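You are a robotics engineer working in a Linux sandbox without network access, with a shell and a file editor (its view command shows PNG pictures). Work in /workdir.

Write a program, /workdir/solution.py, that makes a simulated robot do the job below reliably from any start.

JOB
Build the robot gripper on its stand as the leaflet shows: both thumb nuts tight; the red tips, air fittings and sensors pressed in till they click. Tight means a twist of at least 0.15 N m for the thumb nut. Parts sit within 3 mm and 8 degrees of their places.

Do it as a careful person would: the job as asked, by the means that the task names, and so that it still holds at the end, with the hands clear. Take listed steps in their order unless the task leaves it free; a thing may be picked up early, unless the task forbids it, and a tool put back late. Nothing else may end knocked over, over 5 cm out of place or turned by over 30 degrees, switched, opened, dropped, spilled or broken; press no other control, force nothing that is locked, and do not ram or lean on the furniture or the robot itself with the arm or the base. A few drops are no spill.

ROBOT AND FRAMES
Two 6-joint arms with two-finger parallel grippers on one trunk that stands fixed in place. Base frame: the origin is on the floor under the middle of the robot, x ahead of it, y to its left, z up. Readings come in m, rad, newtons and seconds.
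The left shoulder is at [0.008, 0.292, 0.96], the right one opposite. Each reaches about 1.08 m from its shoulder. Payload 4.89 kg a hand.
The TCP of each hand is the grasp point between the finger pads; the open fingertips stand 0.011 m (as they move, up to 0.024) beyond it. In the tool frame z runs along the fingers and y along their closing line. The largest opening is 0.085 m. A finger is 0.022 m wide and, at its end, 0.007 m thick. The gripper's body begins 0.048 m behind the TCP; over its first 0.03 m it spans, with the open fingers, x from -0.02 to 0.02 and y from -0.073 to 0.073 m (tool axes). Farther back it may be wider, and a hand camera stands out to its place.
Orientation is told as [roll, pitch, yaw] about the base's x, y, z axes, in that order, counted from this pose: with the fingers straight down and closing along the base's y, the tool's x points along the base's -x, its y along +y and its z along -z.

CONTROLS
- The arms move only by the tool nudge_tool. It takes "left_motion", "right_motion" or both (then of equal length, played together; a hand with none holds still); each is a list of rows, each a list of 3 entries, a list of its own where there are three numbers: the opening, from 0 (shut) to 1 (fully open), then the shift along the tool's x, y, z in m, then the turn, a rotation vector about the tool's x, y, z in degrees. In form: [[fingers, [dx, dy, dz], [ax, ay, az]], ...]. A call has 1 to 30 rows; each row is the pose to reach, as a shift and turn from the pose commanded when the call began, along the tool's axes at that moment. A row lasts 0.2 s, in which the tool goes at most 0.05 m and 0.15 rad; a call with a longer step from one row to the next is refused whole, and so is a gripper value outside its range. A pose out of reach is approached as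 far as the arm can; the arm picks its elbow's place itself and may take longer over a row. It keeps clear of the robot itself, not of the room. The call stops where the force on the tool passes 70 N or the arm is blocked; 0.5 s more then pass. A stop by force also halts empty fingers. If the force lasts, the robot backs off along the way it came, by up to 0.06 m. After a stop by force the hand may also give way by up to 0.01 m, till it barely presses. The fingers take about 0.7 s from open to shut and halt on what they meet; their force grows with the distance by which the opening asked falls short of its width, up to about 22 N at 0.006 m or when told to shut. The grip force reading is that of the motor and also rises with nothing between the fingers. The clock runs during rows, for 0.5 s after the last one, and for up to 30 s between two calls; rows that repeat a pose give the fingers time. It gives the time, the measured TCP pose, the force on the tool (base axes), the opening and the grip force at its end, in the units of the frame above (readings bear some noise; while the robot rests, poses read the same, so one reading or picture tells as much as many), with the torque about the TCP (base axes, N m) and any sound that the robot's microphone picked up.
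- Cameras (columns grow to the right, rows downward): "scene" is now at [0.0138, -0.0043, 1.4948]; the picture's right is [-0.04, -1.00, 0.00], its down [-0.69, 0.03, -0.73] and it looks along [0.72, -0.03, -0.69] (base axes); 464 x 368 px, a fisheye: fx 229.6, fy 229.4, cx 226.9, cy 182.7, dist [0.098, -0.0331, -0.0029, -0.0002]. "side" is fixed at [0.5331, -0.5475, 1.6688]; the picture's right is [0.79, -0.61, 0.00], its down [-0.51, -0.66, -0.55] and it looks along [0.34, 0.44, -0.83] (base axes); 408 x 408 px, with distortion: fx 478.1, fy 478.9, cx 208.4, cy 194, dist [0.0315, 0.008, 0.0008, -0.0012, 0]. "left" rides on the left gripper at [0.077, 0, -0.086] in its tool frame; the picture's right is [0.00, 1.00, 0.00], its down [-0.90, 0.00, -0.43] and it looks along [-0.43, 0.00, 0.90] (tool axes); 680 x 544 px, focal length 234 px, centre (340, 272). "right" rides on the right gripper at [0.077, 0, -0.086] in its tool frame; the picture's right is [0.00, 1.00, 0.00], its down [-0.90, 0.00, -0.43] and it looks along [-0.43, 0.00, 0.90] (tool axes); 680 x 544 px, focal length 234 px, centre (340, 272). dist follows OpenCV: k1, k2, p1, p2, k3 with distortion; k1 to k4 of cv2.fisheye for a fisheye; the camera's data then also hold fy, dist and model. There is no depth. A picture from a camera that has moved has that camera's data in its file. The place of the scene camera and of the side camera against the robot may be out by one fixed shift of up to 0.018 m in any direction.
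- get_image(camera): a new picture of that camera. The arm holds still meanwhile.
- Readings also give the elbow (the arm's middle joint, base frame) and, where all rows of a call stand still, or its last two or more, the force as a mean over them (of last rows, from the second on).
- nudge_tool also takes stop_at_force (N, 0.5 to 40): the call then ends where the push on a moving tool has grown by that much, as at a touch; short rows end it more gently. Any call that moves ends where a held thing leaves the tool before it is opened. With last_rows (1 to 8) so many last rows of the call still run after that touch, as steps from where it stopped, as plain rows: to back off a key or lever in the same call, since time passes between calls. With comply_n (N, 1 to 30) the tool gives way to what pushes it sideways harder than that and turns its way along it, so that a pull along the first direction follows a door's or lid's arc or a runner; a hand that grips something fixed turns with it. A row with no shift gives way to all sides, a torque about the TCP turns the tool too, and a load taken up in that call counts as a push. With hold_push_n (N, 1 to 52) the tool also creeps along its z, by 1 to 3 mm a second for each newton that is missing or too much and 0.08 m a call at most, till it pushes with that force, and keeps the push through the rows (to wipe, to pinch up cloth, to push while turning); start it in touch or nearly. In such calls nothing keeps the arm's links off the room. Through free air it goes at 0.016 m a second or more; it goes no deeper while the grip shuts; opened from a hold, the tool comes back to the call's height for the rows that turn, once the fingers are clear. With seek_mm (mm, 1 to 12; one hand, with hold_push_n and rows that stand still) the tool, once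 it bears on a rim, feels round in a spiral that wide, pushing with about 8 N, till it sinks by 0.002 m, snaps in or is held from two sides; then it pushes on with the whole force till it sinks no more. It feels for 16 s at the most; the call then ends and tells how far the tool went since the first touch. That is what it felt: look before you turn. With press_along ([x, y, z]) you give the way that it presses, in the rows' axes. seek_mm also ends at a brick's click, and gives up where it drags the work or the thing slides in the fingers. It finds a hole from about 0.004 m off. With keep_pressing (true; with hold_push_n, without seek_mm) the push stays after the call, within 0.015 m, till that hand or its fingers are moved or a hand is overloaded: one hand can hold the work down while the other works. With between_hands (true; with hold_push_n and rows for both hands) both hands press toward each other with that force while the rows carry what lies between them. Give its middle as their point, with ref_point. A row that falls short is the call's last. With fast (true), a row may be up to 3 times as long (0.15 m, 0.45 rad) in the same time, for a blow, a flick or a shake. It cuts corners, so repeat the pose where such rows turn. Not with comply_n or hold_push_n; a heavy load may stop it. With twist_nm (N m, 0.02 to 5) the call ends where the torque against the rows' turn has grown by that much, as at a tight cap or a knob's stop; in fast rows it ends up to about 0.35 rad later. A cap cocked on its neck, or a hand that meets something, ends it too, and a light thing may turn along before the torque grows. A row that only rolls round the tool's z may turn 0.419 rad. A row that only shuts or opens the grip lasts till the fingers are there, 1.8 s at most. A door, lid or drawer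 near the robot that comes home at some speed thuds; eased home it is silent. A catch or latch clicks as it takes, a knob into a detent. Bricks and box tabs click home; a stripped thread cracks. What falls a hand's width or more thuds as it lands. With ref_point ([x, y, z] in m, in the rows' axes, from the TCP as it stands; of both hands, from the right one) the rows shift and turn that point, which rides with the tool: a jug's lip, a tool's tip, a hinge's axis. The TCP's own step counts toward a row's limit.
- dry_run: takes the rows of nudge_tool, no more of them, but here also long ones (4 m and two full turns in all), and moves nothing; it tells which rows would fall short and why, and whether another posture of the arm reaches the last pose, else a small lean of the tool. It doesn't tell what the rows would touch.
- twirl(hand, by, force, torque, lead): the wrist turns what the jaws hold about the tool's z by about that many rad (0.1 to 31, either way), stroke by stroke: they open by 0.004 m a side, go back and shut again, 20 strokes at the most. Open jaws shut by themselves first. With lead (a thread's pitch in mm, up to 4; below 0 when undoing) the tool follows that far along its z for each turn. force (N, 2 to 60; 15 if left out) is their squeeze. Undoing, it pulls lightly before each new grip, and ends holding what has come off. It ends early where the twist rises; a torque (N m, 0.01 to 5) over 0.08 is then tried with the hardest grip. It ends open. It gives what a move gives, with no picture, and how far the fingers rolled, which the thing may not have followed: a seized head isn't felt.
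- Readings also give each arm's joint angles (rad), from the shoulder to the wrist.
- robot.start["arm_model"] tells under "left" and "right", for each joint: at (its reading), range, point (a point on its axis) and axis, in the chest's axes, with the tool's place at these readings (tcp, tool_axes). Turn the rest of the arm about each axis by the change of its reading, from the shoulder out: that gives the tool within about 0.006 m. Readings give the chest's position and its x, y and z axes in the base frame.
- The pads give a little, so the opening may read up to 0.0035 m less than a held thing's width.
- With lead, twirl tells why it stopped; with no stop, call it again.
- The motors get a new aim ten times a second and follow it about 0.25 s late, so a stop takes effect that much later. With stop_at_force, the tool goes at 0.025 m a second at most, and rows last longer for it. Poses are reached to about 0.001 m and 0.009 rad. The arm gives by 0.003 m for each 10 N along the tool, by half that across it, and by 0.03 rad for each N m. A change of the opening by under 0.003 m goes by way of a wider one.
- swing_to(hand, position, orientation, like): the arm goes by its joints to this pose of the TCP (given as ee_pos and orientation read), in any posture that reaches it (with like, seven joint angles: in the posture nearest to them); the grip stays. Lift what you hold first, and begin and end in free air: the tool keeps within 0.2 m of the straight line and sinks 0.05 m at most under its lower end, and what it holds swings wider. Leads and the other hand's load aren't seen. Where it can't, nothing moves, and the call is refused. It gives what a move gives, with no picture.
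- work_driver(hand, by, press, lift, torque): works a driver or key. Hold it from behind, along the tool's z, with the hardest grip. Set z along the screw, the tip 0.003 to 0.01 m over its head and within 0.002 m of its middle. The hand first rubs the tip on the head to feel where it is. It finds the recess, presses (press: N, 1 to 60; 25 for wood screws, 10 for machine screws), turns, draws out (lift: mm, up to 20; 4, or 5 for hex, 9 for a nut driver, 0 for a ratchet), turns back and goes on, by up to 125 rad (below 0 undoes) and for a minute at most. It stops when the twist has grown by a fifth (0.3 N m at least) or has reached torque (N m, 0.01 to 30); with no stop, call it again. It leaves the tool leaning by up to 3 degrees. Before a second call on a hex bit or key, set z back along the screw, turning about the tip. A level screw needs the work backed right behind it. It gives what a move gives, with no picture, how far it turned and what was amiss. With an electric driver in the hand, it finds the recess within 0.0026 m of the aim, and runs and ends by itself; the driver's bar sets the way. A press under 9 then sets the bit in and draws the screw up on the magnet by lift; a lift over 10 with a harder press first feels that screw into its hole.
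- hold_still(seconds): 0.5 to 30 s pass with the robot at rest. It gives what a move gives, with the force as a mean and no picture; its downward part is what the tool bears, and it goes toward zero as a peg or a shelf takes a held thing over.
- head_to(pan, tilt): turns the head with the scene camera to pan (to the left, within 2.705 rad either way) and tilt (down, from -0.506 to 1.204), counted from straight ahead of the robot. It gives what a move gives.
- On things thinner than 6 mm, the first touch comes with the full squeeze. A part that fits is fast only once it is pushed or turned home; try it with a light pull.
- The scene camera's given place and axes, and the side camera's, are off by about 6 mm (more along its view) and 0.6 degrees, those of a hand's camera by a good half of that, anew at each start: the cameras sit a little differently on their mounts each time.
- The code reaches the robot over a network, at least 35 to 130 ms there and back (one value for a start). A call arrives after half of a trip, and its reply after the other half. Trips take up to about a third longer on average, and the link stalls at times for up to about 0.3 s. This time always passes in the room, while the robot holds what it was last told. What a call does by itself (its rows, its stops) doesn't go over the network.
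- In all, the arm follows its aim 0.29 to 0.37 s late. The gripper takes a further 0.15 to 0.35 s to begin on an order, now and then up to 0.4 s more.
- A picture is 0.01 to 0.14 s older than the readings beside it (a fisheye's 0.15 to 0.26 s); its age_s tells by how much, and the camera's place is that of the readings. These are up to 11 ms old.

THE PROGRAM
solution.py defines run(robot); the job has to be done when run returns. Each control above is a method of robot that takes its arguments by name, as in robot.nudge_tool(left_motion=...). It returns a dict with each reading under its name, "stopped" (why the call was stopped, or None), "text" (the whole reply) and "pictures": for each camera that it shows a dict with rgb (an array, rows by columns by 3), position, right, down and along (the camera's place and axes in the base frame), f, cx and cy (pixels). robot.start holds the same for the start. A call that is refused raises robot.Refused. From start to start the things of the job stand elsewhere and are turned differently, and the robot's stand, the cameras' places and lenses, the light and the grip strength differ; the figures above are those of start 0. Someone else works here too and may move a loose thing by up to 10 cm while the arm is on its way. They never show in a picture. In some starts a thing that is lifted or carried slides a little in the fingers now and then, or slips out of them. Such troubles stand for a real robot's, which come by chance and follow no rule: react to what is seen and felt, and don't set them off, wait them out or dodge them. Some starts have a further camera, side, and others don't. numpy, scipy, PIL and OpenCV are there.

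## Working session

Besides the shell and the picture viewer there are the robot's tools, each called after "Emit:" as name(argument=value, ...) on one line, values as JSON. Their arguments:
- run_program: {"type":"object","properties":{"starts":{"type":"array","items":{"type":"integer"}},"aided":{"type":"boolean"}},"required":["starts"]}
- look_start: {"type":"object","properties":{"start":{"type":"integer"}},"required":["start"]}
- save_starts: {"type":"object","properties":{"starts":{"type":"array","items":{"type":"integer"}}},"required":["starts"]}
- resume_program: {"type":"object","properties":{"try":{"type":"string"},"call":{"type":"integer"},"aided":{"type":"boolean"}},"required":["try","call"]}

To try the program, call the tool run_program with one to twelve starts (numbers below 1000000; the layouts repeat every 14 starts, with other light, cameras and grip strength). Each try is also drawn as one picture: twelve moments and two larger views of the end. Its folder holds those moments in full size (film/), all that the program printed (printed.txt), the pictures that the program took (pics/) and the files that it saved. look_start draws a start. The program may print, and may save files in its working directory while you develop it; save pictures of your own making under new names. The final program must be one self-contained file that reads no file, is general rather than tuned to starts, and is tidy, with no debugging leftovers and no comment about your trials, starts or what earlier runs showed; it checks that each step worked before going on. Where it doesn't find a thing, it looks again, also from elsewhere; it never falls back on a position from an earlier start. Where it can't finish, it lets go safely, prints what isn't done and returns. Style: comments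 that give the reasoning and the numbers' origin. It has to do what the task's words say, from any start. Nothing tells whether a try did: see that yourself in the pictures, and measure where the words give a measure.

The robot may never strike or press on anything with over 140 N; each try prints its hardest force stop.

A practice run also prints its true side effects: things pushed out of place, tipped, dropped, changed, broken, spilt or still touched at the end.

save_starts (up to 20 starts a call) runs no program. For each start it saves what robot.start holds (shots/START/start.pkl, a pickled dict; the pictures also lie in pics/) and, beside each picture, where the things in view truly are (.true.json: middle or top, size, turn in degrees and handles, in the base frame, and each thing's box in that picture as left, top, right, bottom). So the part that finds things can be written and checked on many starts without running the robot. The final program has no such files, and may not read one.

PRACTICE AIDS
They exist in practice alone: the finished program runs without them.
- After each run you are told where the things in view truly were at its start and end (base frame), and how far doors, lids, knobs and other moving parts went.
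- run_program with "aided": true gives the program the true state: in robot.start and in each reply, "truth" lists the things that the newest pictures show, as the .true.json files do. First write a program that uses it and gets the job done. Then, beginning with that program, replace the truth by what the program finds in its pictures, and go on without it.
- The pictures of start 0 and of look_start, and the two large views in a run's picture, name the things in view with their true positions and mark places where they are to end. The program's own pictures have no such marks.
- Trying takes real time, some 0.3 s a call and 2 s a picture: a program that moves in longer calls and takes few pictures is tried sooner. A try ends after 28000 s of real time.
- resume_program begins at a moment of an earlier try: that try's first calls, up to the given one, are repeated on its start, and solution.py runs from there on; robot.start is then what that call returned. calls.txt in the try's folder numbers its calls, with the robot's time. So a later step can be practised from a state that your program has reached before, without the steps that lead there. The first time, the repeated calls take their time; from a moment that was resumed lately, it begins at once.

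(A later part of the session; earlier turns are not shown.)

```bash
cd /workdir && ls && wc -l src/* && cat build.sh && cat src/p0_geo.py src/p1_parts.py
```

```text
__pycache__
build.sh
cal7.pkl
col.pkl
dev.py
dimfit.py
fake.py
m1.py
m2.py
mlib.py
old
pics
res.py
runs
s2.py
shots
solution.py
src
start0
t1.py
t10.py
t11.py
t12.py
t13.py
t14.py
t15.py
t16.py
t17.py
t18.py
t19.py
t2.py
t20.py
t3.py
t4.py
t5.py
t6.py
t7.py
t8.py
t9.py
tools.py
v
vis0.py
   21 src/dev_exp.py
   51 src/dev_log.py
   19 src/dev_survey.py
  197 src/p0_geo.py
  152 src/p1_parts.py
  205 src/p2_view.py
  184 src/p3_find.py
  144 src/p4_arm.py
  244 src/p5_cell.py
  152 src/p6_plan.py
   26 src/p7_job.py
  140 src/p8_act.py
 1535 total
#!/bin/bash
# usage: build.sh [dev pieces...]
cd /workdir
cat src/p[0-9]_*.py > solution.py
for d in "$@"; do cat src/dev_$d.py >> solution.py; done
python3 -m py_compile solution.py && wc -l solution.py
import functools
import itertools
import math

import cv2
import numpy as np
from numpy.linalg import inv, norm
from scipy.spatial import ConvexHull
from scipy.spatial.transform import Rotation

MM = 1e-3
DEG = math.pi / 180
UP = np.array([0.0, 0.0, 1.0])
DOWN = np.diag([-1.0, 1.0, -1.0])   # the tool's axes at orientation [0, 0, 0]


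class Trouble(Exception):
    """A step went wrong; the message says how."""


# ---------------------------------------------------------------- poses (4 x 4, metres)

def spin(w):
    return cv2.Rodrigues(np.asarray(w, float))[0]


def unspin(R):
    return Rotation.from_matrix(R[:3, :3]).as_rotvec()


def frame(R=np.eye(3), p=(0, 0, 0)):
    T = np.eye(4)
    T[:3, :3], T[:3, 3] = R, p
    return T


def flat(x, y, z, yaw=0.0):
    return frame(spin([0, 0, yaw]), (x, y, z))


def twist(v):
    return frame(spin(v[3:6]), v[:3])


def apply(T, X):
    return X @ T[:3, :3].T + T[:3, 3]


def shifted(T, d):
    return frame(T[:3, :3], T[:3, 3] + d)


def raised(T, h):
    return shifted(T, h * UP)


def unit(v):
    return v / (norm(v, axis=-1, keepdims=True) + 1e-12)


def wrap(a):
    return (a + math.pi) % (2 * math.pi) - math.pi


def apart(A, B):
    """Distance and angle between two poses."""
    return norm(A[:3, 3] - B[:3, 3]), norm(unspin(A[:3, :3].T @ B[:3, :3]))


def tool_axes(yaw, lean=(0, 0)):
    """The tool turned by yaw, its fingers then swung from straight down toward lean (x, y; rad)."""
    return spin([lean[1], -lean[0], 0]) @ spin([0, 0, yaw]) @ DOWN


def yaw_and_lean(T):
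    lean = unit(T[:2, 2]) * math.acos(np.clip(-T[2, 2], -1, 1))
    R = tool_axes(0, lean).T @ T[:3, :3]
    return math.atan2(-R[1, 0], R[0, 0]), lean


# ---------------------------------------------------------------- shapes (given in mm)

def rect(x0, x1, y0, y1):
    return np.array([[x0, y0], [x1, y0], [x1, y1], [x0, y1]], float)


def ngon(x, y, d, n=12):
    a = np.arange(n) * 2 * np.pi / n
    return np.stack([x + d / 2 * np.cos(a), y + d / 2 * np.sin(a)], 1)


def spaced(a, b, step):
    """Evenly spread points between a and b, about step apart."""
    a, b = np.asarray(a, float), np.asarray(b, float)
    n = max(1, round(norm(b - a) / step))
    return a + np.multiply.outer((np.arange(n) + 0.5) / n, b - a)


def depth_in(planes, P):
    """Signed distance of points from convex solids (rows of 14 planes); short at corners."""
    return (P @ planes[..., :3].reshape(-1, 3).T - planes[..., 3].ravel()).reshape(len(P), -1, 14).max(2)


class Shape:
    """A thing made of upright prisms: its edges to fit, its coloured skin and its solids."""

    def __init__(self, step=1.5):
        self.step = step
        self.points, self.tangents = np.zeros((0, 3)), np.zeros((0, 3))
        self.skin, self.facing, self.paint = np.zeros((0, 3)), np.zeros((0, 3)), np.zeros(0, int)
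        self.corners, self.planes = np.zeros((0, 3)), np.zeros((0, 14, 4))
        self.rounds = []

    def edge(self, P, T):
        self.points = np.vstack([self.points, P * MM])
        self.tangents = np.vstack([self.tangents, np.broadcast_to(T, P.shape)])
        return self

    def line(self, a, b):
        return self.edge(spaced(a, b, self.step), unit(np.subtract(b, a)))

    def loop(self, poly, z):
        for a, b in zip(poly, np.roll(poly, -1, 0)):
            self.line([*a, z], [*b, z])
        return self

    def ring(self, x, y, d, z):
        P = ngon(0, 0, d, max(12, round(np.pi * d / self.step)))
        return self.edge(np.c_[P + [x, y], np.full(len(P), z)], unit(np.c_[-P[:, 1], P[:, 0], 0 * P[:, 0]]))

    def solid(self, corners):
        planes = np.unique(ConvexHull(corners * MM).equations.round(7), axis=0) * [1, 1, 1, -1]
        self.planes = np.concatenate([self.planes, np.resize(planes, (1, 14, 4))])
        self.corners = np.vstack([self.corners, corners * MM])
        return self

    def prism(self, poly, z0, z1, paint=None):
        self.solid(np.array([[*p, z] for p in poly for z in (z0, z1)]))
        if paint is not None:
            step = 2 * self.step
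            lid = itertools.product(*(spaced(c.min(), c.max(), step) for c in poly.T))
            patches = [[*p, z, 0, 0, n] for p in lid for z, n in ((z0, -1), (z1, 1))
                       if cv2.pointPolygonTest(poly.astype(np.float32), p, True) > 0.7]
            for a, b in zip(poly, np.roll(poly, -1, 0)):
                patches += [[*p, z, *unit(b - a)[::-1] * [1, -1], 0]
                            for p in spaced(a, b, step) for z in spaced(z0, z1, step)]
            patches = np.array(patches)
            self.skin = np.vstack([self.skin, patches[:, :3] * MM])
            self.facing = np.vstack([self.facing, patches[:, 3:]])
            self.paint = np.r_[self.paint, [paint] * len(patches)]
            bare = depth_in(self.planes, self.skin + self.facing * 0.2 * MM).min(1) > 0
            self.skin, self.facing, self.paint = self.skin[bare], self.facing[bare], self.paint[bare]
        return self

    def box(self, x0, x1, y0, y1, z0, z1, paint=None, sides=True):
        poly = rect(x0, x1, y0, y1)
        self.prism(poly, z0, z1, paint).loop(poly, z1)
        if sides:
            self.loop(poly, z0)
            for p in poly:
                self.line([*p, z0], [*p, z1])
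        return self

    def rod(self, x, y, d, z0, z1, paint=None):
        self.rounds.append((x, y, d / 2, spaced(z0, z1, self.step)))
        return self.prism(ngon(x, y, d), z0, z1, paint).ring(x, y, d, z0).ring(x, y, d, z1)

    def solids_at(self, T):
        n = self.planes[..., :3] @ T[:3, :3].T
        return np.concatenate([n, (self.planes[..., 3] + n @ T[:3, 3])[..., None]], 2)

    def edges(self, eye):
        """Points and tangents of the edges seen from eye, with the outlines of round pieces."""
        P, T = [self.points], [self.tangents]
        for x, y, r, z in self.rounds:
            d = eye[:2] / MM - [x, y]
            for side in (-1, 1):
                a = math.atan2(d[1], d[0]) + side * math.acos(r / max(r, norm(d)))
                P.append(np.c_[0 * z + x + r * math.cos(a), 0 * z + y + r * math.sin(a), z] * MM)
                T.append(np.tile(UP, (len(z), 1)))
        P, T = np.vstack(P), np.vstack(T)
        seen = ~hidden(self.planes, P, eye)
        return P[seen], T[seen]


def hidden(planes, P, eye):
    """Whether a solid lies between each point and the eye. The solids are shrunk by 0.25 mm so
    that a point on a face that is turned to the eye counts as seen."""
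    normals, offsets = planes[..., :3].reshape(-1, 3), planes[..., 3].ravel() - 0.25 * MM
    a = (P @ normals.T - offsets).reshape(len(P), len(planes), 14)
    b = (normals @ eye - offsets).reshape(1, len(planes), 14)
    t = a / np.where(a == b, 1e-9, a - b)
    enters = np.where(a > 0, np.where(b > 0, 2, t), 0).max(2)
    leaves = np.where((a <= 0) & (b > 0), t, 1).min(2)
    return (enters < leaves).any(1)


# ---------------------------------------------------------------- the things of the job
# All sizes are in mm, measured from close pictures. Edges are rounded, so the heights of the
# drawn edges lie a little under the full heights.

TABLE_Z = 0.74
METAL, DARK, RED, BLUE, YELLOW, TABLE = range(6)


def stand_shape():
    """Its frame: origin on the table under its middle, x along the studs, y toward the leaflet."""
    s = Shape(2.5).box(-84.3, 84.3, -54.4, 54.4, 0, 9.4, sides=False)
    s.box(-57.6, 57.6, -27.65, 27.65, 9.4, 29.5, sides=False)
    for a in (-1, 1):
        s.ring(22 * a, 0, 11.05, 29.5).rod(47 * a, 0, 5.75, 29.5, 102.2)
        for b in (-1, 1):
            s.ring(76 * a, 46 * b, 8.75, 13).ring(76 * a, 46 * b, 4.2, 13)
    return s


def leaflet_shape():
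    """The leaflet on its easel; origin in the middle of its lower edge."""
    s = Shape(8).solid(np.array([[x, y, z] for x in (-210, 210)
                                 for y, z in ((0, 0), (144, 267), (192, 267), (192, 0))]))
    face = np.array([[-210, 0, 2], [210, 0, 2], [210, 143, 267], [-210, 143, 267]])
    for a, b in zip(face, np.roll(face, -1, 0)):
        s.line(a, b)
    return s


def strip_shape():
    """The black strip with six holes, which the job doesn't need."""
    s = Shape(3).box(-110, 110, -20, 20, 0, 16.6, DARK, sides=False)
    for x, d in zip(range(-90, 91, 36), (10.6, 10.6, 8.4, 8.4, 12.6, 12.6)):
        s.ring(x, 0, d, 16.6)
    return s


def adapter_shape():
    s = Shape(2.2).box(-57.7, 57.7, -27.9, 27.9, 0, 13.2, BLUE, sides=False)
    for a in (-1, 1):
        s.ring(47 * a, 0, 6.4, 13.2).ring(22 * a, 0, 10, 13.2)
    return s


def housing_shape():
    s = Shape(2.2).box(-87.5, 87.5, -27.8, 27.8, 0, 17.5, METAL, sides=False)
    s.box(-57.6, 57.6, -27.8, 27.8, 17.5, 29.3, METAL, sides=False).loop(rect(-35.4, 35.4, -21.8, 21.8), 29.3)
    for a in (-1, 1):
        s.ring(47 * a, 0, 6.6, 29.3)
        for y, outer, inner in ((13.9, 20.7, 11.9), (-13.9, 16.7, 7.1)):    # yellow port, blue port
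            s.ring(74.7 * a, y * a, outer, 17.6).ring(74.7 * a, y * a, inner, 17.6)
    return s.rod(0, 0, 5.6, 29.3, 35)


def cover_shape():
    s = Shape(2.2).box(-57.5, 57.5, -27.6, 27.6, 0, 7.2, DARK)
    for a, z in itertools.product((-1, 1), (0, 7.2)):
        s.ring(47 * a, 0, 6.6, z).loop(a * rect(6.8, 31.4, 8.5, 21.6), z)
    return s.ring(0, 0, 12.3, 0).ring(0, 0, 12.3, 7.2)


def turned_shape(*pieces, bore=None):
    """A round part from its pieces (diameter, top, paint), bottom up."""
    s, bottom = Shape(1.3), 0
    for d, top, paint in pieces:
        s.rod(0, 0, d, bottom, top, paint)
        bottom = top
    return s.ring(0, 0, bore, bottom).ring(0, 0, bore, 0) if bore else s


STAND, LEAFLET = stand_shape(), leaflet_shape()
# The table and the wall behind it, in the stand's frame.
ROOM = Shape(8).box(-429, 429, -263.5, 333, -40, 0, sides=False).prism(rect(-2000, 2000, 335, 600), -700, 2000)
UNSEEN = Shape().prism(rect(-429, 429, -263, 333), 0, 62)       # where parts may stand, till that is known
IDLE_HAND = Shape().prism(rect(-130, 130, -130, 130), -320, 30)     # a hand and its wrist, tool frame


def faces(width, z0, z1, breadth=0, angle=90, middle=(0, 0), cost=0.0):
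    """A pair of faces to grip, width apart along the direction angle; round ones have no breadth."""
    return [(width, (z0, z1), breadth, angle * DEG, middle, cost)]


def block(x, y, dx, dy, z0, z1):
    """The grips on a block. Those across its corners serve only to fetch it from the edge of reach."""
    across = math.atan2(dy, dx) / DEG
    return (faces(dy, z0, z1, dx - 2, 90, (x, y)) + faces(dx, z0, z1, dy - 2, 0, (x, y), 0.3)
            + [faces(math.hypot(dx, dy) - 1, z0, z1, 0, a, (x, y), 4.0)[0] for a in (across, -across)])


class Kind:
    """A kind of part. Its frame: origin in the middle of its underside, z up as it is mounted.
    ways: how many turns about z leave it the same (0: all); reversible: the same upside down;
    free: how high over its underside the fingertips must stay for it to go home."""

    def __init__(self, name, count, shape, ways, faces, free, reversible=False):
        self.name, self.count, self.shape, self.ways = name, count, shape, ways
        self.faces, self.free, self.reversible = faces, free * MM, reversible
        self.paint = np.bincount(shape.paint, minlength=5) / len(shape.paint)
        self.middle = shape.skin.mean(0)        # near enough to its centre of mass
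        self.size = np.ptp(shape.corners, axis=0).max()
        self.balls = np.pad(np.vstack([shape.corners, shape.skin[::len(shape.skin) // 60]]), ((0, 0), (0, 1)))
        self.rests = self.find_rests()

    def find_rests(self):
        """Poses in which it can lie on a table with its middle over the origin, upright first:
        the faces of its hull from which it would have to be tipped by 8 degrees or more."""
        hull, rests = ConvexHull(self.shape.corners), []
        for *normal, offset in sorted(np.unique(hull.equations.round(6), axis=0).tolist(), key=lambda e: e[2]):
            normal = np.array(normal)
            twins = [normal * [a, a, b] for a in ((1, -1) if self.ways == 2 else (1,))
                     for b in ((1, -1) if self.reversible else (1,))]
            if any(abs(n[2] + T[2, 2]) < 0.02 if self.ways == 0 else n @ T[2, :3] < -0.99 for n in twins for T in rests):
                continue
            R = Rotation.align_vectors([-UP], [normal])[0].as_matrix()
            T = frame(R, np.r_[-(R @ self.middle)[:2], -offset])
            P = apply(T, self.shape.corners)
            foot = cv2.convexHull((P[P[:, 2] < 0.3 * MM, :2] / MM).astype(np.float32))
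            if cv2.pointPolygonTest(foot, (0, 0), True) * MM > math.tan(8 * DEG) * apply(T, self.middle)[2]:
                rests.append(T)
        return rests

    def turns(self):
        """The turns that leave it the same; those of a round part 15 degrees apart."""
        turns = np.array([flat(0, 0, 0, a) for a in np.arange(0, 359, 360 / (self.ways or 24)) * DEG])
        flip = frame(np.diag([1, -1, -1]), [0, 0, self.shape.corners[:, 2].max()])
        return np.concatenate([turns, turns @ flip]) if self.reversible else turns


DOWEL = Kind("dowel", 2, turned_shape((9.9, 26.8, METAL)), 0, faces(10, 1, 27), 17, reversible=True)
ADAPTER = Kind("adapter plate", 1, adapter_shape(), 2, faces(56, 1, 13, 16), 2, reversible=True)
HOUSING = Kind("housing", 1, housing_shape(), 2, faces(56, 6, 29, 16), 6)
PINION = Kind("pinion", 1, turned_shape((18.6, 10.2, YELLOW), (11, 19.7, YELLOW), bore=5.9), 0,
              faces(12, 11, 20) + faces(17.5, 1, 10, cost=0.3), 13)
RACK = Kind("rack", 2, Shape().box(-31.7, 31.7, -5.8, 6.5, 0, 11, METAL).box(11, 27.3, -5.8, 6.5, 11, 32.6, METAL), 1,
            block(19.1, 0.3, 16.3, 13, 12, 33), 14)
COVER = Kind("cover plate", 1, cover_shape(), 2, faces(56, 1, 7, 16), 1.2)
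COLLAR = Kind("collar", 2, turned_shape((15.8, 8.4, DARK), bore=6.6), 0, faces(16, 1, 8), 1.5, reversible=True)
NUT = Kind("thumb nut", 2, turned_shape((16, 4.6, YELLOW), (21.4, 17.1, YELLOW), bore=5.8), 0, faces(21.2, 6, 17), 6.5)
FINGER = Kind("finger", 2, Shape().box(-12, 12, -17, 16.7, 0, 17.5, METAL).box(-4.9, 4.9, -17, -0.8, 17.5, 58.6, METAL), 1,
              block(0, -8.8, 10, 16.4, 24, 52), 24)
TIP = Kind("red tip", 2, Shape().box(-8.2, 8.2, -11.2, 11.2, 0, 20.3, RED).loop(rect(-5.2, 5.2, -8.4, 8.4), 0), 2,
           block(0, 0, 17, 23, 3, 20), 3)
SENSOR = Kind("sensor", 2, turned_shape((11.3, 18, METAL), (16, 22, METAL), (12.4, 35.3, METAL), (13.2, 46.3, YELLOW)), 0,
              faces(14, 27, 47), 27)
FITTING = Kind("air fitting", 2, turned_shape((7.1, 12.5, YELLOW), (13.2, 21.7, METAL), (13, 32.8, DARK),
                                              (13.8, 36.9, BLUE), bore=4.9), 0, faces(13.8, 22, 37), 22)
KINDS = [DOWEL, ADAPTER, HOUSING, PINION, RACK, COVER, COLLAR, NUT, FINGER, TIP, SENSOR, FITTING]
STRIP = Kind("strip", 1, strip_shape(), 2, [], 0)
STRIP.rests = STRIP.rests[:1]
RISER = 12 * MM     # the cover plate starts on a spacer this high
```

```bash
cd /workdir && cat src/p2_view.py
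```

```text
# ---------------------------------------------------------------- pictures

# The hand camera in the tool's frame, as the robot's description gives it: 25.4 degrees toward
# the fingers. Its axes are the picture's right, down and along.
CAMERA = frame(spin([-0.3487, -0.3505, 1.5428]), [0.077, 0, -0.086])
# Spread of a camera's true mount (shift, turn) and focal length about the given ones.
MOUNT_SPREAD = np.array([5 * MM] * 3 + [0.01] * 3 + [0.003])
# Mean and spread of log(red / green), log(green / blue) and log(green), less the table's.
COLOURS = [(TABLE, (0, 0, 0), (0.016, 0.03, 0.12)), (TABLE, (0, 0.02, -0.25), (0.025, 0.04, 0.15)),   # lit, shaded
           (METAL, (-0.08, -0.14, 0.05), (0.025, 0.06, 0.28)),      # a top mirrors the ceiling,
           (METAL, (-0.02, 0.01, -0.48), (0.025, 0.05, 0.14)),      # a side the table
           (DARK, (-0.08, -0.16, -0.8), (0.03, 0.05, 0.2)), (DARK, (-0.03, 0, -1.4), (0.05, 0.1, 0.3)),
           (RED, (1.05, 0, -1.4), (0.25, 0.12, 0.4)), (BLUE, (-0.41, -0.6, -0.6), (0.1, 0.12, 0.35)),
           (YELLOW, (0.18, 0.85, -0.45), (0.07, 0.28, 0.45))]


class Lens:
    """A hand's camera: its data, and the correction that calibration finds for them."""

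    def __init__(self, picture):
        self.f = picture["f"]
        self.centre = np.array([picture["cx"], picture["cy"]]) - 0.5
        self.size = np.array(picture["rgb"].shape[1::-1])
        self.fix = np.zeros(7)
        self.table = None       # the table's colour in its last picture


class Sight:
    """The geometry of a hand camera's picture from one pose of the tool."""

    def __init__(self, lens, tool):
        self.lens, self.tool = lens, tool

    def pose(self):
        return self.tool @ CAMERA @ twist(self.lens.fix)

    def eye(self):
        return self.pose()[:3, 3]

    def project(self, X):
        C = self.pose()
        c = (X - C[:3, 3]) @ C[:3, :3]
        return c[..., :2] / np.maximum(c[..., 2:], MM) * self.lens.f * (1 + self.lens.fix[6]) + self.lens.centre

    def shows(self, uv):
        """Whether pixels lie in the picture and clear of the open fingers, which fill its lower
        corners from 43 px under its middle on and leave a gap 150 px wide."""
        u, v = np.moveaxis(uv - self.lens.centre, -1, 0)
        return (np.abs(uv - self.lens.size / 2) < self.lens.size / 2 - 4).all(-1) \
            & ((v < 36) | ((np.abs(u) < 66) & (v < 150)))


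def sample(image, uv):
    flat_uv = uv.reshape(-1, uv.shape[-2], 2).astype(np.float32)
    values = cv2.remap(image, flat_uv, None, cv2.INTER_LINEAR, borderMode=cv2.BORDER_REPLICATE)
    return values.reshape(uv.shape[:-1] + image.shape[2:])


def ridges(tone):
    """The edges of a picture, each with a strength of up to 1. Their directions are doubled, so
    that it doesn't matter on which side an edge is brighter."""
    doubled = ((cv2.Sobel(tone, -1, 1, 0, scale=1 / 8) + 1j * cv2.Sobel(tone, -1, 0, 1, scale=1 / 8)) ** 2).sum(2)
    doubled /= np.abs(doubled) + 0.04
    return cv2.GaussianBlur(np.dstack([doubled.real, doubled.imag]).astype(np.float32), (0, 0), 0.8)


class View(Sight):
    """A picture of a hand camera."""

    def __init__(self, lens, tool, rgb):
        super().__init__(lens, tool)
        self.rgb = rgb
        # The square root makes the grain about equally strong in dark and in bright places.
        self.tone = cv2.GaussianBlur(np.sqrt(rgb.astype(np.float32) + 4), (0, 0), 0.6)
        self.ridges = ridges(self.tone)

    def read_colours(self, table):
        """How well each pixel fits each paint (0 to 255). Colours count against that of the points
        table, which takes out the light and the camera's cast."""
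        logs = np.log(cv2.GaussianBlur(self.rgb.astype(np.float32), (0, 0), 0.7) + 8)
        uv = self.project(table)
        if self.shows(uv).sum() > 20:
            self.lens.table = np.median(sample(logs, uv[self.shows(uv)]), axis=0)
        red, green, blue = cv2.split(logs - self.lens.table)
        colour, odds = (red - green, green - blue, green), np.full((6,) + green.shape, 1e-7, np.float32)
        for paint, mean, spread in COLOURS:
            near = 1 / (1 + sum(((c - m) / s) ** 2 for c, m, s in zip(colour, mean, spread)) / 6)
            odds[paint] += (near * near) ** 2 * np.sqrt(near) / math.prod(spread) ** 0.6
        self.paints = cv2.merge(list((odds / odds.sum(0) * 255).astype(np.uint8)))

    def outline(self, shape, T, cover=None):
        """The thing's edge points that this picture shows (own frame), their pixels and normals."""
        P, tangents = shape.edges(apply(inv(T), self.eye()))
        X = apply(T, P)
        uv = self.project(X)
        along = unit(self.project(X + tangents @ T[:3, :3].T * 1e-4) - uv)
        keep = self.shows(uv)
        if cover is not None and len(cover):
            keep &= ~hidden(cover, X, self.eye())
        return P[keep], uv[keep], along[keep, ::-1] * [-1, 1]

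    def nearest_edge(self, uv, normal, reach):
        """For each pixel, how far along its normal the next clear edge lies, and a weight."""
        steps = np.arange(-reach - 1, reach + 1.01, 0.5)
        line = uv[:, None] + steps[:, None] * normal[:, None]
        aside = (normal[:, ::-1] * [1, -1])[:, None]
        profile = sum(sample(self.tone, line + k * aside) for k in (-1, 0, 1)) / 3
        slope, steps = norm(profile[:, 2:] - profile[:, :-2], axis=2), steps[2:-2]
        before, here, after = slope[:, :-2], slope[:, 1:-1], slope[:, 2:]
        merit = ((here >= before) & (here >= after)) * here / (here + 0.6) * np.exp(-0.5 * (steps / reach) ** 2)
        best = np.arange(len(uv)), merit.argmax(1)
        a, b, c = before[best], here[best], after[best]
        offset = steps[best[1]] + 0.25 * (a - c) / np.minimum(a - 2 * b + c, -1e-6)
        return offset, (merit[best] > 0) * b ** 2 / (b ** 2 + 0.3 ** 2)


def scan(shape, pose_of, steps, counts, views, cover=None):
    """Tries a grid of the numbers x, so many steps either way from 0, for the one that lays the
    edges of shape at pose_of(x) best on those of the pictures."""
    grid = np.array(list(itertools.product(*(range(-n, n + 1) for n in counts))))
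    score = -1e-3 * norm(grid, axis=1)
    for view in views:
        P, uv, normal = (A[::len(A) // 100 | 1] for A in view.outline(shape, pose_of(np.zeros(len(steps))), cover))
        if len(P):
            moves = np.array([view.project(apply(pose_of(d), P)) - uv for d in np.diag(steps)])
            doubled = np.c_[normal[:, 0] ** 2 - normal[:, 1] ** 2, 2 * normal.prod(1)]
            score += (sample(view.ridges, uv + np.tensordot(grid, moves, 1)) * doubled).sum(2).mean(1)
    return grid[score.argmax()] * steps


def fit(shape, pose_of, start, spread, views, reaches, cover=None):
    """Moves the numbers x till the edges of shape at pose_of(x) lie on edges of the pictures
    (Gauss-Newton, strays weighted down). spread says how far x may be from start, reaches how
    many pixels each round searches. Returns x and the share of the edges that were found."""
    start, spread = np.array(start, float), np.array(spread, float)
    x, found = start.copy(), 0.0
    for reach in reaches:
        T, matches = pose_of(x), []
        for view in views:
            P, uv, normal = view.outline(shape, T, cover)
            if len(P):
                offset, weight = view.nearest_edge(uv, normal, reach)
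                matches.append((view, P, uv + offset[:, None] * normal, normal, weight))
        if not matches:
            return x, 0.0

        def misfit(y):
            Ty = pose_of(y)
            return np.concatenate([((v.project(apply(Ty, P)) - uv) * n).sum(1) for v, P, uv, n, _ in matches])

        weight, error = np.concatenate([m[4] for m in matches]), misfit(x)
        J = np.stack([(misfit(x + d) - error) / d.sum() for d in np.diag(spread * 1e-4)], 1)
        left = error
        for _ in range(6):
            w = weight / (1 + (left / max(0.4, reach / 4)) ** 2)
            step = np.linalg.solve(J.T @ (w[:, None] * J) + np.diag(spread ** -2),
                                   (start - x) / spread ** 2 - J.T @ (w * error))
            left = error + J @ step
        x, found = x + step, np.mean(weight * np.exp(-left ** 2))
    pose_of(x)
    return x, found


def fit_stand(start, views, reaches, height_spread=1e-5):
    """The stand's x, y, z and yaw. The cameras' mounts are fitted along with them."""
    lenses = list({id(v.lens): v.lens for v in views}.values())

    def pose_of(x):
        for lens, fix in zip(lenses, x[4:].reshape(-1, 7)):
            lens.fix = fix
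        return flat(*x[:4])

    x, found = fit(STAND, pose_of, np.concatenate([start] + [lens.fix for lens in lenses]),
                   np.r_[0.02, 0.02, height_spread, 0.1, np.tile(MOUNT_SPREAD, len(lenses))], views, reaches)
    return x[:4], found


def stand_guesses(view, count=4):
    """Places where the outlines of the stand's base and block, each seen square from above at
    its own height, best match the picture's edges."""
    cell, corner = 3 * MM, np.array([0.3, -0.6])
    grid = corner + np.moveaxis(np.mgrid[:330, :400], 0, -1) * cell
    fields = []
    for z in (9.4 * MM, 29.5 * MM):
        uv = view.project(np.dstack([grid, np.full(grid.shape[:2], TABLE_Z + z)]))
        fields.append((z, cv2.split(ridges(sample(view.tone, uv)) * view.shows(uv)[..., None])))
    best, turn = np.zeros(grid.shape[:2]), np.zeros(grid.shape[:2])
    for yaw in np.arange(-180, 0, 3) * DEG:
        score = 1.0
        for z, field in fields:
            level = np.abs(STAND.points[:, 2] - z) < MM
            P, T = (A[level] @ spin([0, 0, yaw]).T for A in (STAND.points, STAND.tangents))
            kernel = np.zeros((71, 71), complex)
            np.add.at(kernel, tuple(np.round(P[:, :2] / cell + 35).astype(int).T), -(T[:, 1] + 1j * T[:, 0]) ** 2 / len(P))
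            score = score * np.maximum(0, cv2.filter2D(field[0], -1, kernel.real) + cv2.filter2D(field[1], -1, kernel.imag))
        turn[score > best] = yaw
        best = np.maximum(best, score)
    guesses = []
    for _ in range(count):
        at = np.unravel_index(best.argmax(), best.shape)
        guesses.append(np.r_[grid[at], TABLE_Z, turn[at]])
        best[norm(grid - grid[at], axis=2) < 15 * MM] = 0
    return guesses
```

```bash
cd /workdir && cat src/p3_find.py src/p4_arm.py
```

```text
# ---------------------------------------------------------------- finding parts

class Thing:
    """A part, with its pose as last seen or felt."""

    def __init__(self, kind, pose, match=1.0):
        self.kind, self.pose, self.match = kind, pose, match
        self.mounted = False

    def middle(self):
        return apply(self.pose, self.kind.middle)

    def solids(self):
        return self.kind.shape.solids_at(self.pose)

    def upright(self):
        return (abs(self.pose[2, 2]) if self.kind.reversible else self.pose[2, 2]) > 0.98

    def confirm(self, views, cover):
        """Whether the pictures show it about where it is thought to be. Its pose stays unless they
        put it 1.5 mm or more aside: a single picture misjudges rounded edges by up to 1 mm."""
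        seen = settle(Thing(self.kind, self.pose), views, cover)
        moves = norm(apply(seen.pose, self.kind.shape.corners) - apply(self.pose, self.kind.shape.corners), axis=1)
        self.match = seen.match
        self.dbg = (seen.match, (seen.middle() - self.middle()) / MM, apart(seen.pose, self.pose)[1] / DEG)
        if seen.match > 0.45 and moves.max() > 1.5 * MM:
            self.pose = seen.pose
        return seen.match > 0.45

    def overlaps(self, solids):
        """Whether a good share of it would lie inside these solids."""
        return len(solids) and (depth_in(solids, apply(self.pose, self.kind.shape.skin[::3])).min(1) < -MM).mean() > 0.06


def occupancy(views, points, blind):
    """For a grid of points, how surely something stands at each: it must look unlike the table
    from all sides, and two pictures must show it. Also the mean paints seen there."""
    total, logs, paints, count = 1e-6, 0, 0, 0
    for view in views:
        uv, coarse = view.project(points), points[::4, ::4]
        behind = hidden(blind, coarse.reshape(-1, 3), view.eye()).reshape(coarse.shape[:2])
        weight = view.shows(uv) * np.exp(-((points - view.eye()) ** 2).sum(2) / 0.3 ** 2)
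        weight *= cv2.resize(behind.astype(np.float32), weight.shape[::-1]) < 0.5
        seen = sample(view.paints, uv) / 255
        total, count = total + weight, count + (weight > 0.02)
        logs, paints = logs + weight * np.log(1.03 - seen[..., TABLE]), paints + weight[..., None] * seen
    return np.exp(logs / total) * (count >= 2), paints / total[..., None]


def best_views(views, point, cover, count):
    """The nearest pictures that show a point, from directions as different as may be."""
    above = point + [[0, 0, 0.005], [0, 0, 0.03]]
    worth = np.array([v.shows(v.project(above)).all() / norm(v.eye() - point) ** 2
                      * (1 - 0.45 * hidden(cover, above, v.eye()).sum()) for v in views])
    directions, chosen = unit(np.array([v.eye() - point for v in views])), []
    while len(chosen) < count and worth.max() > 1.0:
        chosen.append(worth.argmax())
        worth = worth * (1 - np.exp((directions @ directions[chosen[-1]] - 1) / 0.04))
    return [views[i] for i in chosen]


def paint_evidence(shape, poses, views, every=1):
    """For each pose, how well the pictures show the paints of the faces that are turned to them:
    -0.4 where they show something else, 0.6 where all agrees; and the area that this covers."""
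    P, facing, paint = shape.skin[::every], shape.facing[::every], shape.paint[::every]
    X = P @ poses[:, :3, :3].transpose(0, 2, 1) + poses[:, None, :3, 3]
    facing = facing @ poses[:, :3, :3].transpose(0, 2, 1)
    total, area = 0, 1e-6
    for view in views:
        uv = view.project(X)
        weight = np.maximum(0, (unit(view.eye() - X) * facing).sum(2) - 0.15) * view.shows(uv)
        if len(poses) == 1:
            weight = weight * ~hidden(shape.planes, P, apply(inv(poses[0]), view.eye()))
        u, v = np.moveaxis(np.clip(np.round(uv), 0, view.lens.size - 1).astype(int), -1, 0)
        total, area = total + (weight * (view.paints[v, u, paint] / 255 - 0.4)).sum(1), area + weight.sum(1)
    return total / area, area * every * shape.step ** 2 / len(views)


def settle(thing, views, cover, leeway=0.004):
    """Fits a part's place on the surface it lies on, within leeway of where it is thought to be.
    thing.match becomes the share of its edges that were found."""
    pivot = flat(*thing.middle())
    lying = inv(pivot) @ thing.pose
    turns = not (thing.kind.ways == 0 and abs(thing.pose[2, 2]) > 0.98)

    def pose_of(x):
        return pivot @ flat(x[0], x[1], 0, x[2]) @ lying

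    shift = max(MM, leeway / 5)
    x = scan(thing.kind.shape, pose_of, [shift, shift, min(4 * DEG, 2.5 * shift / thing.kind.size)],
             [round(leeway / shift)] * 2 + [4 * turns], views, cover)
    x, thing.match = fit(thing.kind.shape, pose_of, x, [0.003, 0.003, 0.1 if turns else 1e-5], views, (3, 2, 2), cover)
    thing.pose = pose_of(x)
    return thing


def identify(point, kinds, views, cover):
    """The part that best explains what the pictures show round a point of the surface, or None.
    Every way in which each kind can lie is tried by its colours, the best ones by their edges."""
    guesses = []
    for kind in kinds:
        step = max(0.003, kind.size / 22)
        shifts = [(x, y, 0) for x in range(-2, 3) for y in range(-2, 3) if x * x + y * y < 8]
        for rest, lift in itertools.product(kind.rests, (0, RISER) if kind is COVER else (0,)):
            standing = abs(rest[2, 2]) > 0.98
            span = 1 if standing and kind.ways == 0 else 180 if standing and kind.ways == 2 else 360
            turns = np.array([flat(*point + lift * UP, a * DEG) @ rest for a in range(0, span, 15 if kind.size < 0.1 else 8)])
            poses = np.repeat(turns, len(shifts), 0)
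            poses[:, :3, 3] += np.tile(shifts, (len(turns), 1)) * step
            evidence, area = paint_evidence(kind.shape, poses, views[:3], len(kind.shape.skin) // 90 | 1)
            scores = (evidence * np.sqrt(area)).reshape(len(turns), -1) * (1.3 if rest is kind.rests[0] else 1)
            for _ in range(min(3 if rest is kind.rests[0] else 1, len(turns))):
                turn, shift = np.unravel_index(scores.argmax(), scores.shape)
                guesses.append((scores.max(), Thing(kind, poses[turn * len(shifts) + shift]), step))
                scores[np.arange(turn - 1, turn + 2) % len(turns)] = -99
    best, best_score = None, 0
    for score, thing, step in sorted(guesses, key=lambda g: -g[0])[:10]:
        if score > 0:
            settle(thing, views, cover, 1.3 * step)
            evidence, area = (a[0] for a in paint_evidence(thing.kind.shape, thing.pose[None], views))
            score = (thing.match - 0.4 + 0.4 * evidence + 0.05 * thing.upright()) * area ** 0.3
            thing.dbg = (round(float(thing.match), 2), round(float(evidence), 2))
            DBG.append((round(float(score), 2), thing.kind.name, thing.pose[2, :3].round(1).tolist(), *thing.dbg))
            # A part shows over half of its edges and most of its paints; other things seldom both.
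            if score > best_score and thing.match > 0.45 and thing.match + evidence / 2 > 0.65 and not thing.overlaps(cover):
                best, best_score = thing, score
    return best and settle(best, views, cover)


DBG = []


def detect(views, points, blind, cover, wanted):
    """The wanted parts (a list of kinds) that the pictures show over a grid of points (2 mm apart)
    of the table. blind hides the table; cover is all that is known to stand on it. The big parts
    go first; then sensors and fittings by their caps, since their stems mirror the table."""
    found, wanted = [], list(wanted)
    low = occupancy(views, points + 6 * MM * UP, blind)
    rounds = [([k for k in wanted if k.size > 0.1], 6 * MM, None, 8, 0.55), ([SENSOR], 44 * MM, YELLOW, 1.5, 0.55),
              ([FITTING], 36 * MM, BLUE, 1.5, 0.4), ([k for k in wanted if k.size < 0.1], 6 * MM, None, 2, 0.2)]
    for kinds, height, cap, blur, least in rounds:
        if not set(kinds) & set(wanted):
            continue
        filled, paints = low if cap is None else occupancy(views, points + height * UP, blind)
        filled = filled * (1 if cap is None else paints[..., cap])
        tried, struck = np.zeros(filled.shape, bool), 0
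        for _ in range(8 + 2 * len(kinds)):
            for solid, z in itertools.product(cover[struck:], (2 * MM, 12 * MM, height)):
                filled[(points @ solid[:, :3].T + z * solid[:, 2] - solid[:, 3]).max(2) < 5 * MM] = 0
            peaks, struck = cv2.GaussianBlur(filled, (0, 0), blur) * ~tried, len(cover)
            if not set(kinds) & set(wanted) or peaks.max() < least:
                break
            # From the peak to the middle of the blob round it.
            at = points[np.unravel_index(peaks.argmax(), peaks.shape)]
            tried |= norm(points - at, axis=2) < (4 + 4.5 * blur) * MM
            blobs = cv2.connectedComponents((peaks > 0.55 * peaks.max()).astype(np.uint8))[1]
            blob = (blobs == blobs.flat[peaks.argmax()]) & (norm(points - at, axis=2) < 25 * blur * MM)
            middle, seen = points[blob].mean(0), np.average(paints[blob], 0, filled[blob] + 1e-6)
            likely = [k for k in dict.fromkeys(wanted) if k in kinds and seen @ np.r_[k.paint > 0.08, 0] > 0.15]
            for seed in [middle] + [at] * int(norm(at - middle) > 4 * MM):
                near = best_views(views, seed, cover, 4)
                DBG.clear()
                thing = identify(seed, likely, near, cover) if len(near) > 1 else None
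                if VERBOSE: print(cap, seed, round(peaks.max(), 2), len(near), sorted(DBG, reverse=True)[:2])
                if thing:
                    thing.dbg += (round(float(peaks.max()), 2),)
                    found.append(thing)
                    wanted.remove(thing.kind)
                    cover = np.concatenate([cover, thing.solids()])
                    break
    return found


VERBOSE = False


def place_leaflet(views, start):
    """The leaflet's pose; it is loose, and may stand some centimetres from start."""
    fits = [fit(LEAFLET, lambda x: start @ flat(x[0], x[1], 0, x[2]), [x, y, 0], [0.02, 0.02, 0.1], views, (8, 6, 4, 2))
            for x in np.linspace(-0.09, 0.09, 7) for y in (-0.025, 0, 0.025)]
    x, _ = max(fits, key=lambda f: f[1])
    return start @ flat(x[0], x[1], 0, x[2])


# ---------------------------------------------------------------- the arms

# Links from robot.start["arm_model"]: upper arm, forearm, the wrist's offset toward the robot's
# middle, the step between its last two joints, and from there to the TCP.
UPPER, FORE, OFFSET, STEP, TO_TCP = 0.425, 0.392, 0.134, 0.1, 0.242
ROLL_LIMIT = 2.9        # the last joint ends at 3.05 rad
FULL = 0.085            # the widest opening
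ROW_SHIFT, ROW_TURN = 0.045, 0.14   # a little under what a row may do


def tip_depth(width):
    """How far the fingertips stand beyond the TCP: 11 mm open, 24 mm shut. They swing on 57 mm links."""
    return math.sqrt(57.15 ** 2 - (37.06 - (FULL - width) / MM / 2) ** 2) * MM - 32.8 * MM


@functools.lru_cache(maxsize=64)
def gripper_balls(width):
    """Balls (x, y, z, radius; tool frame) that cover the gripper at this opening, and its camera."""
    half, tip = width / MM / 2, tip_depth(width) / MM
    # Cuts through a finger: distance from its tip, half its breadth, its inner and outer face.
    cuts = np.array([(0, 11, half, half + 7.5), (6, 11, half, half + 14), (33, 11, half, half + 17),
                     (37, 19.5, half, half + 20), (51, 19.5, half * 0.7, half + 32),
                     (63, 20, 0, min(half + 44, 75)), (tip + 78, 20, 0, 62 + half * 0.3)])
    balls = []
    for back in (0, 3, 6, 11, 16, 21, 27, 33, 37, 44, 51, 57, 63, 72, 82, 92):
        breadth, inner, outer = (np.interp(back, cuts[:, 0], c) for c in cuts.T[1:])
        rim = [(x, y) for x in np.linspace(-breadth, breadth, 5) for y in (inner, outer)]
        rim += [(x, y) for x in (-breadth, breadth) for y in spaced(inner, outer, 12)]
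        balls += [(x, y * side, tip - back, 0) for x, y in rim for side in (-1, 1)]
    balls += [(0, 0, z, 44) for z in (-112, -150, -195, -242, -268)]
    balls += [(82, y, -98, 29) for y in (-8, 8)] + [(55, 0, -112, 24)]
    return np.array(balls) * MM


def gap(balls, solids):
    """The smallest distance between balls and solids, as far as it is under 0.1 m."""
    low, high = balls[:, :3].min(0), balls[:, :3].max(0)
    near = depth_in(solids, (low + high)[None] / 2)[0] < norm(high - low) / 2 + balls[:, 3].max() + 0.1
    return min(0.1, (depth_in(solids[near], balls[:, :3]) - balls[:, 3:]).min()) if near.any() else 0.1


def balls_at(T, balls):
    return np.c_[apply(T, balls[:, :3]), balls[:, 3]]


class Hand:
    """One arm: what it can reach, where it is, and its moves."""

    def __init__(self, robot, side):
        self.robot, self.side = robot, side
        self.outward = 1 if side == "left" else -1
        self.shoulder = np.add(robot.start["chest position"], robot.start["arm_model"][side]["point"][0])
        self.lens = Lens(robot.start["pictures"][side])
        self.read(robot.start)
        self.aim = self.pose        # the commanded pose, from which rows count
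        self.opening = self.width

    def read(self, reply):
        turn = Rotation.from_euler("xyz", reply[self.side + "_orientation"]).as_matrix()
        self.pose = frame(turn @ DOWN, reply[self.side + "_ee_pos"])
        self.width = reply[self.side + "_width"]
        self.force = np.array(reply[self.side + "_wrist_force"])
        self.reply = reply

    # -- kinematics

    def posture(self, T):
        """For a pose of the TCP: the arm's length to spare, its heading, its last joint's angle,
        and the way to the second wrist joint in the arm's plane."""
        wrist = T[:3, 3] - TO_TCP * T[:3, 2] - self.shoulder
        heading = math.atan2(wrist[1], wrist[0]) + self.outward * math.asin(OFFSET / max(OFFSET, norm(wrist[:2])))
        across = np.array([-math.sin(heading), math.cos(heading), 0])
        step = unit(np.cross(T[:3, 2], across))
        span = wrist - STEP * step + self.outward * OFFSET * across
        return UPPER + FORE - norm(span), heading, math.atan2(step @ T[:3, 1], -step @ T[:3, 0]), span

    def slack(self, T):
        """Reach to spare at a pose; below 0 where the arm can't take it or would be folded tight."""
        spare, _, roll, _ = self.posture(T)
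        return spare if abs(roll) < ROLL_LIMIT and spare < 0.53 else -1.0

    def link_balls(self, T):
        spare, heading, _, span = self.posture(T)
        out = self.outward * np.array([-math.sin(heading), math.cos(heading), 0])
        length, along = min(norm(span), UPPER + FORE), unit(span)
        x = (length ** 2 + UPPER ** 2 - FORE ** 2) / (2 * length)
        lift = unit(UP - along[2] * along)
        elbow = self.shoulder + x * along + math.sqrt(max(0, UPPER ** 2 - x ** 2)) * lift
        first = self.shoulder + span
        second, third = first - OFFSET * out, T[:3, 3] - TO_TCP * T[:3, 2]
        joints = [first + 0.025 * out, (first + second) / 2, second, (second + third) / 2]
        return np.array([[*p, 0.048] for p in joints + list(spaced(elbow, first, 0.06))] + [[*elbow, 0.07]])

    def clearance(self, T, solids, balls):
        return min(gap(balls_at(T, balls), solids), gap(self.link_balls(T), solids))

    def line(self, A, B, pace=1.0):
        """Poses from A to B, pace rows apart, turning the way round that the last joint allows."""
        (yaw_a, lean_a), (yaw_b, lean_b) = yaw_and_lean(A), yaw_and_lean(B)
        (_, head_a, roll_a, _), (_, head_b, roll_b, _) = self.posture(A), self.posture(B)
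        about = head_b - head_a - (roll_b - roll_a)
        turn = about + wrap(yaw_b - yaw_a - about)
        shift = B[:3, 3] - A[:3, 3]
        rows = max(1, math.ceil(max(norm(shift) / ROW_SHIFT, math.hypot(turn, norm(lean_b - lean_a)) / ROW_TURN * 1.05) / pace))
        return [frame(tool_axes(yaw_a + k * turn, lean_a + k * (lean_b - lean_a)), A[:3, 3] + k * shift)
                for k in np.arange(1, rows + 1) / rows]

    # -- moves

    def play(self, poses, **options):
        """One call of nudge_tool through these poses. Returns why it was stopped, or None."""
        steps = [inv(self.aim) @ T for T in poses]
        rows = [[min(1.0, self.opening / FULL), T[:3, 3].tolist(), np.degrees(unspin(T)).tolist()] for T in steps]
        self.read(self.robot.nudge_tool(**{self.side + "_motion": rows}, **options))
        stopped, end = self.reply["stopped"], poses[-1]
        distance, angle = apart(end, self.pose)
        if "measured" in (stopped or "") or angle > 2 * DEG:
            self.aim = self.pose
        elif stopped or "hold_push_n" in options or distance > 5 * MM:
            self.aim = frame(end[:3, :3], self.pose[:3, 3])
        else:
            # The arm stops up to 1 mm and 0.5 degrees beside its aim, anew at each move, so a
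            # reading tells only a part of how far the reckoned aim has drifted.
            drift = inv(end) @ self.pose
            self.aim = end @ twist(np.r_[0.3 * drift[:3, 3], 0.05 * unspin(drift)])
        LOG.setdefault('moves', []).append((self.side, end, self.pose, stopped, list(options), len(poses), apart(inv(steps[-1]), np.eye(4)), self.force, self.reply['text'], LOG['calls']))
        return stopped

    def follow(self, poses):
        """Goes through poses in free air, in calls of at most 20 rows (under half a turn)."""
        for part in np.array_split(np.array(poses), math.ceil(len(poses) / 20)):
            stopped = self.play(list(part))
            if stopped:
                raise Trouble(f"{self.side} arm {stopped}")
        if apart(self.pose, poses[-1])[0] > 0.012:
            raise Trouble(f"{self.side} arm fell short of its aim")

    def go(self, T):
        self.follow(self.line(self.aim, T))

    def view(self):
        return View(self.lens, self.pose, self.robot.get_image(camera=self.side)["pictures"][self.side]["rgb"])
```

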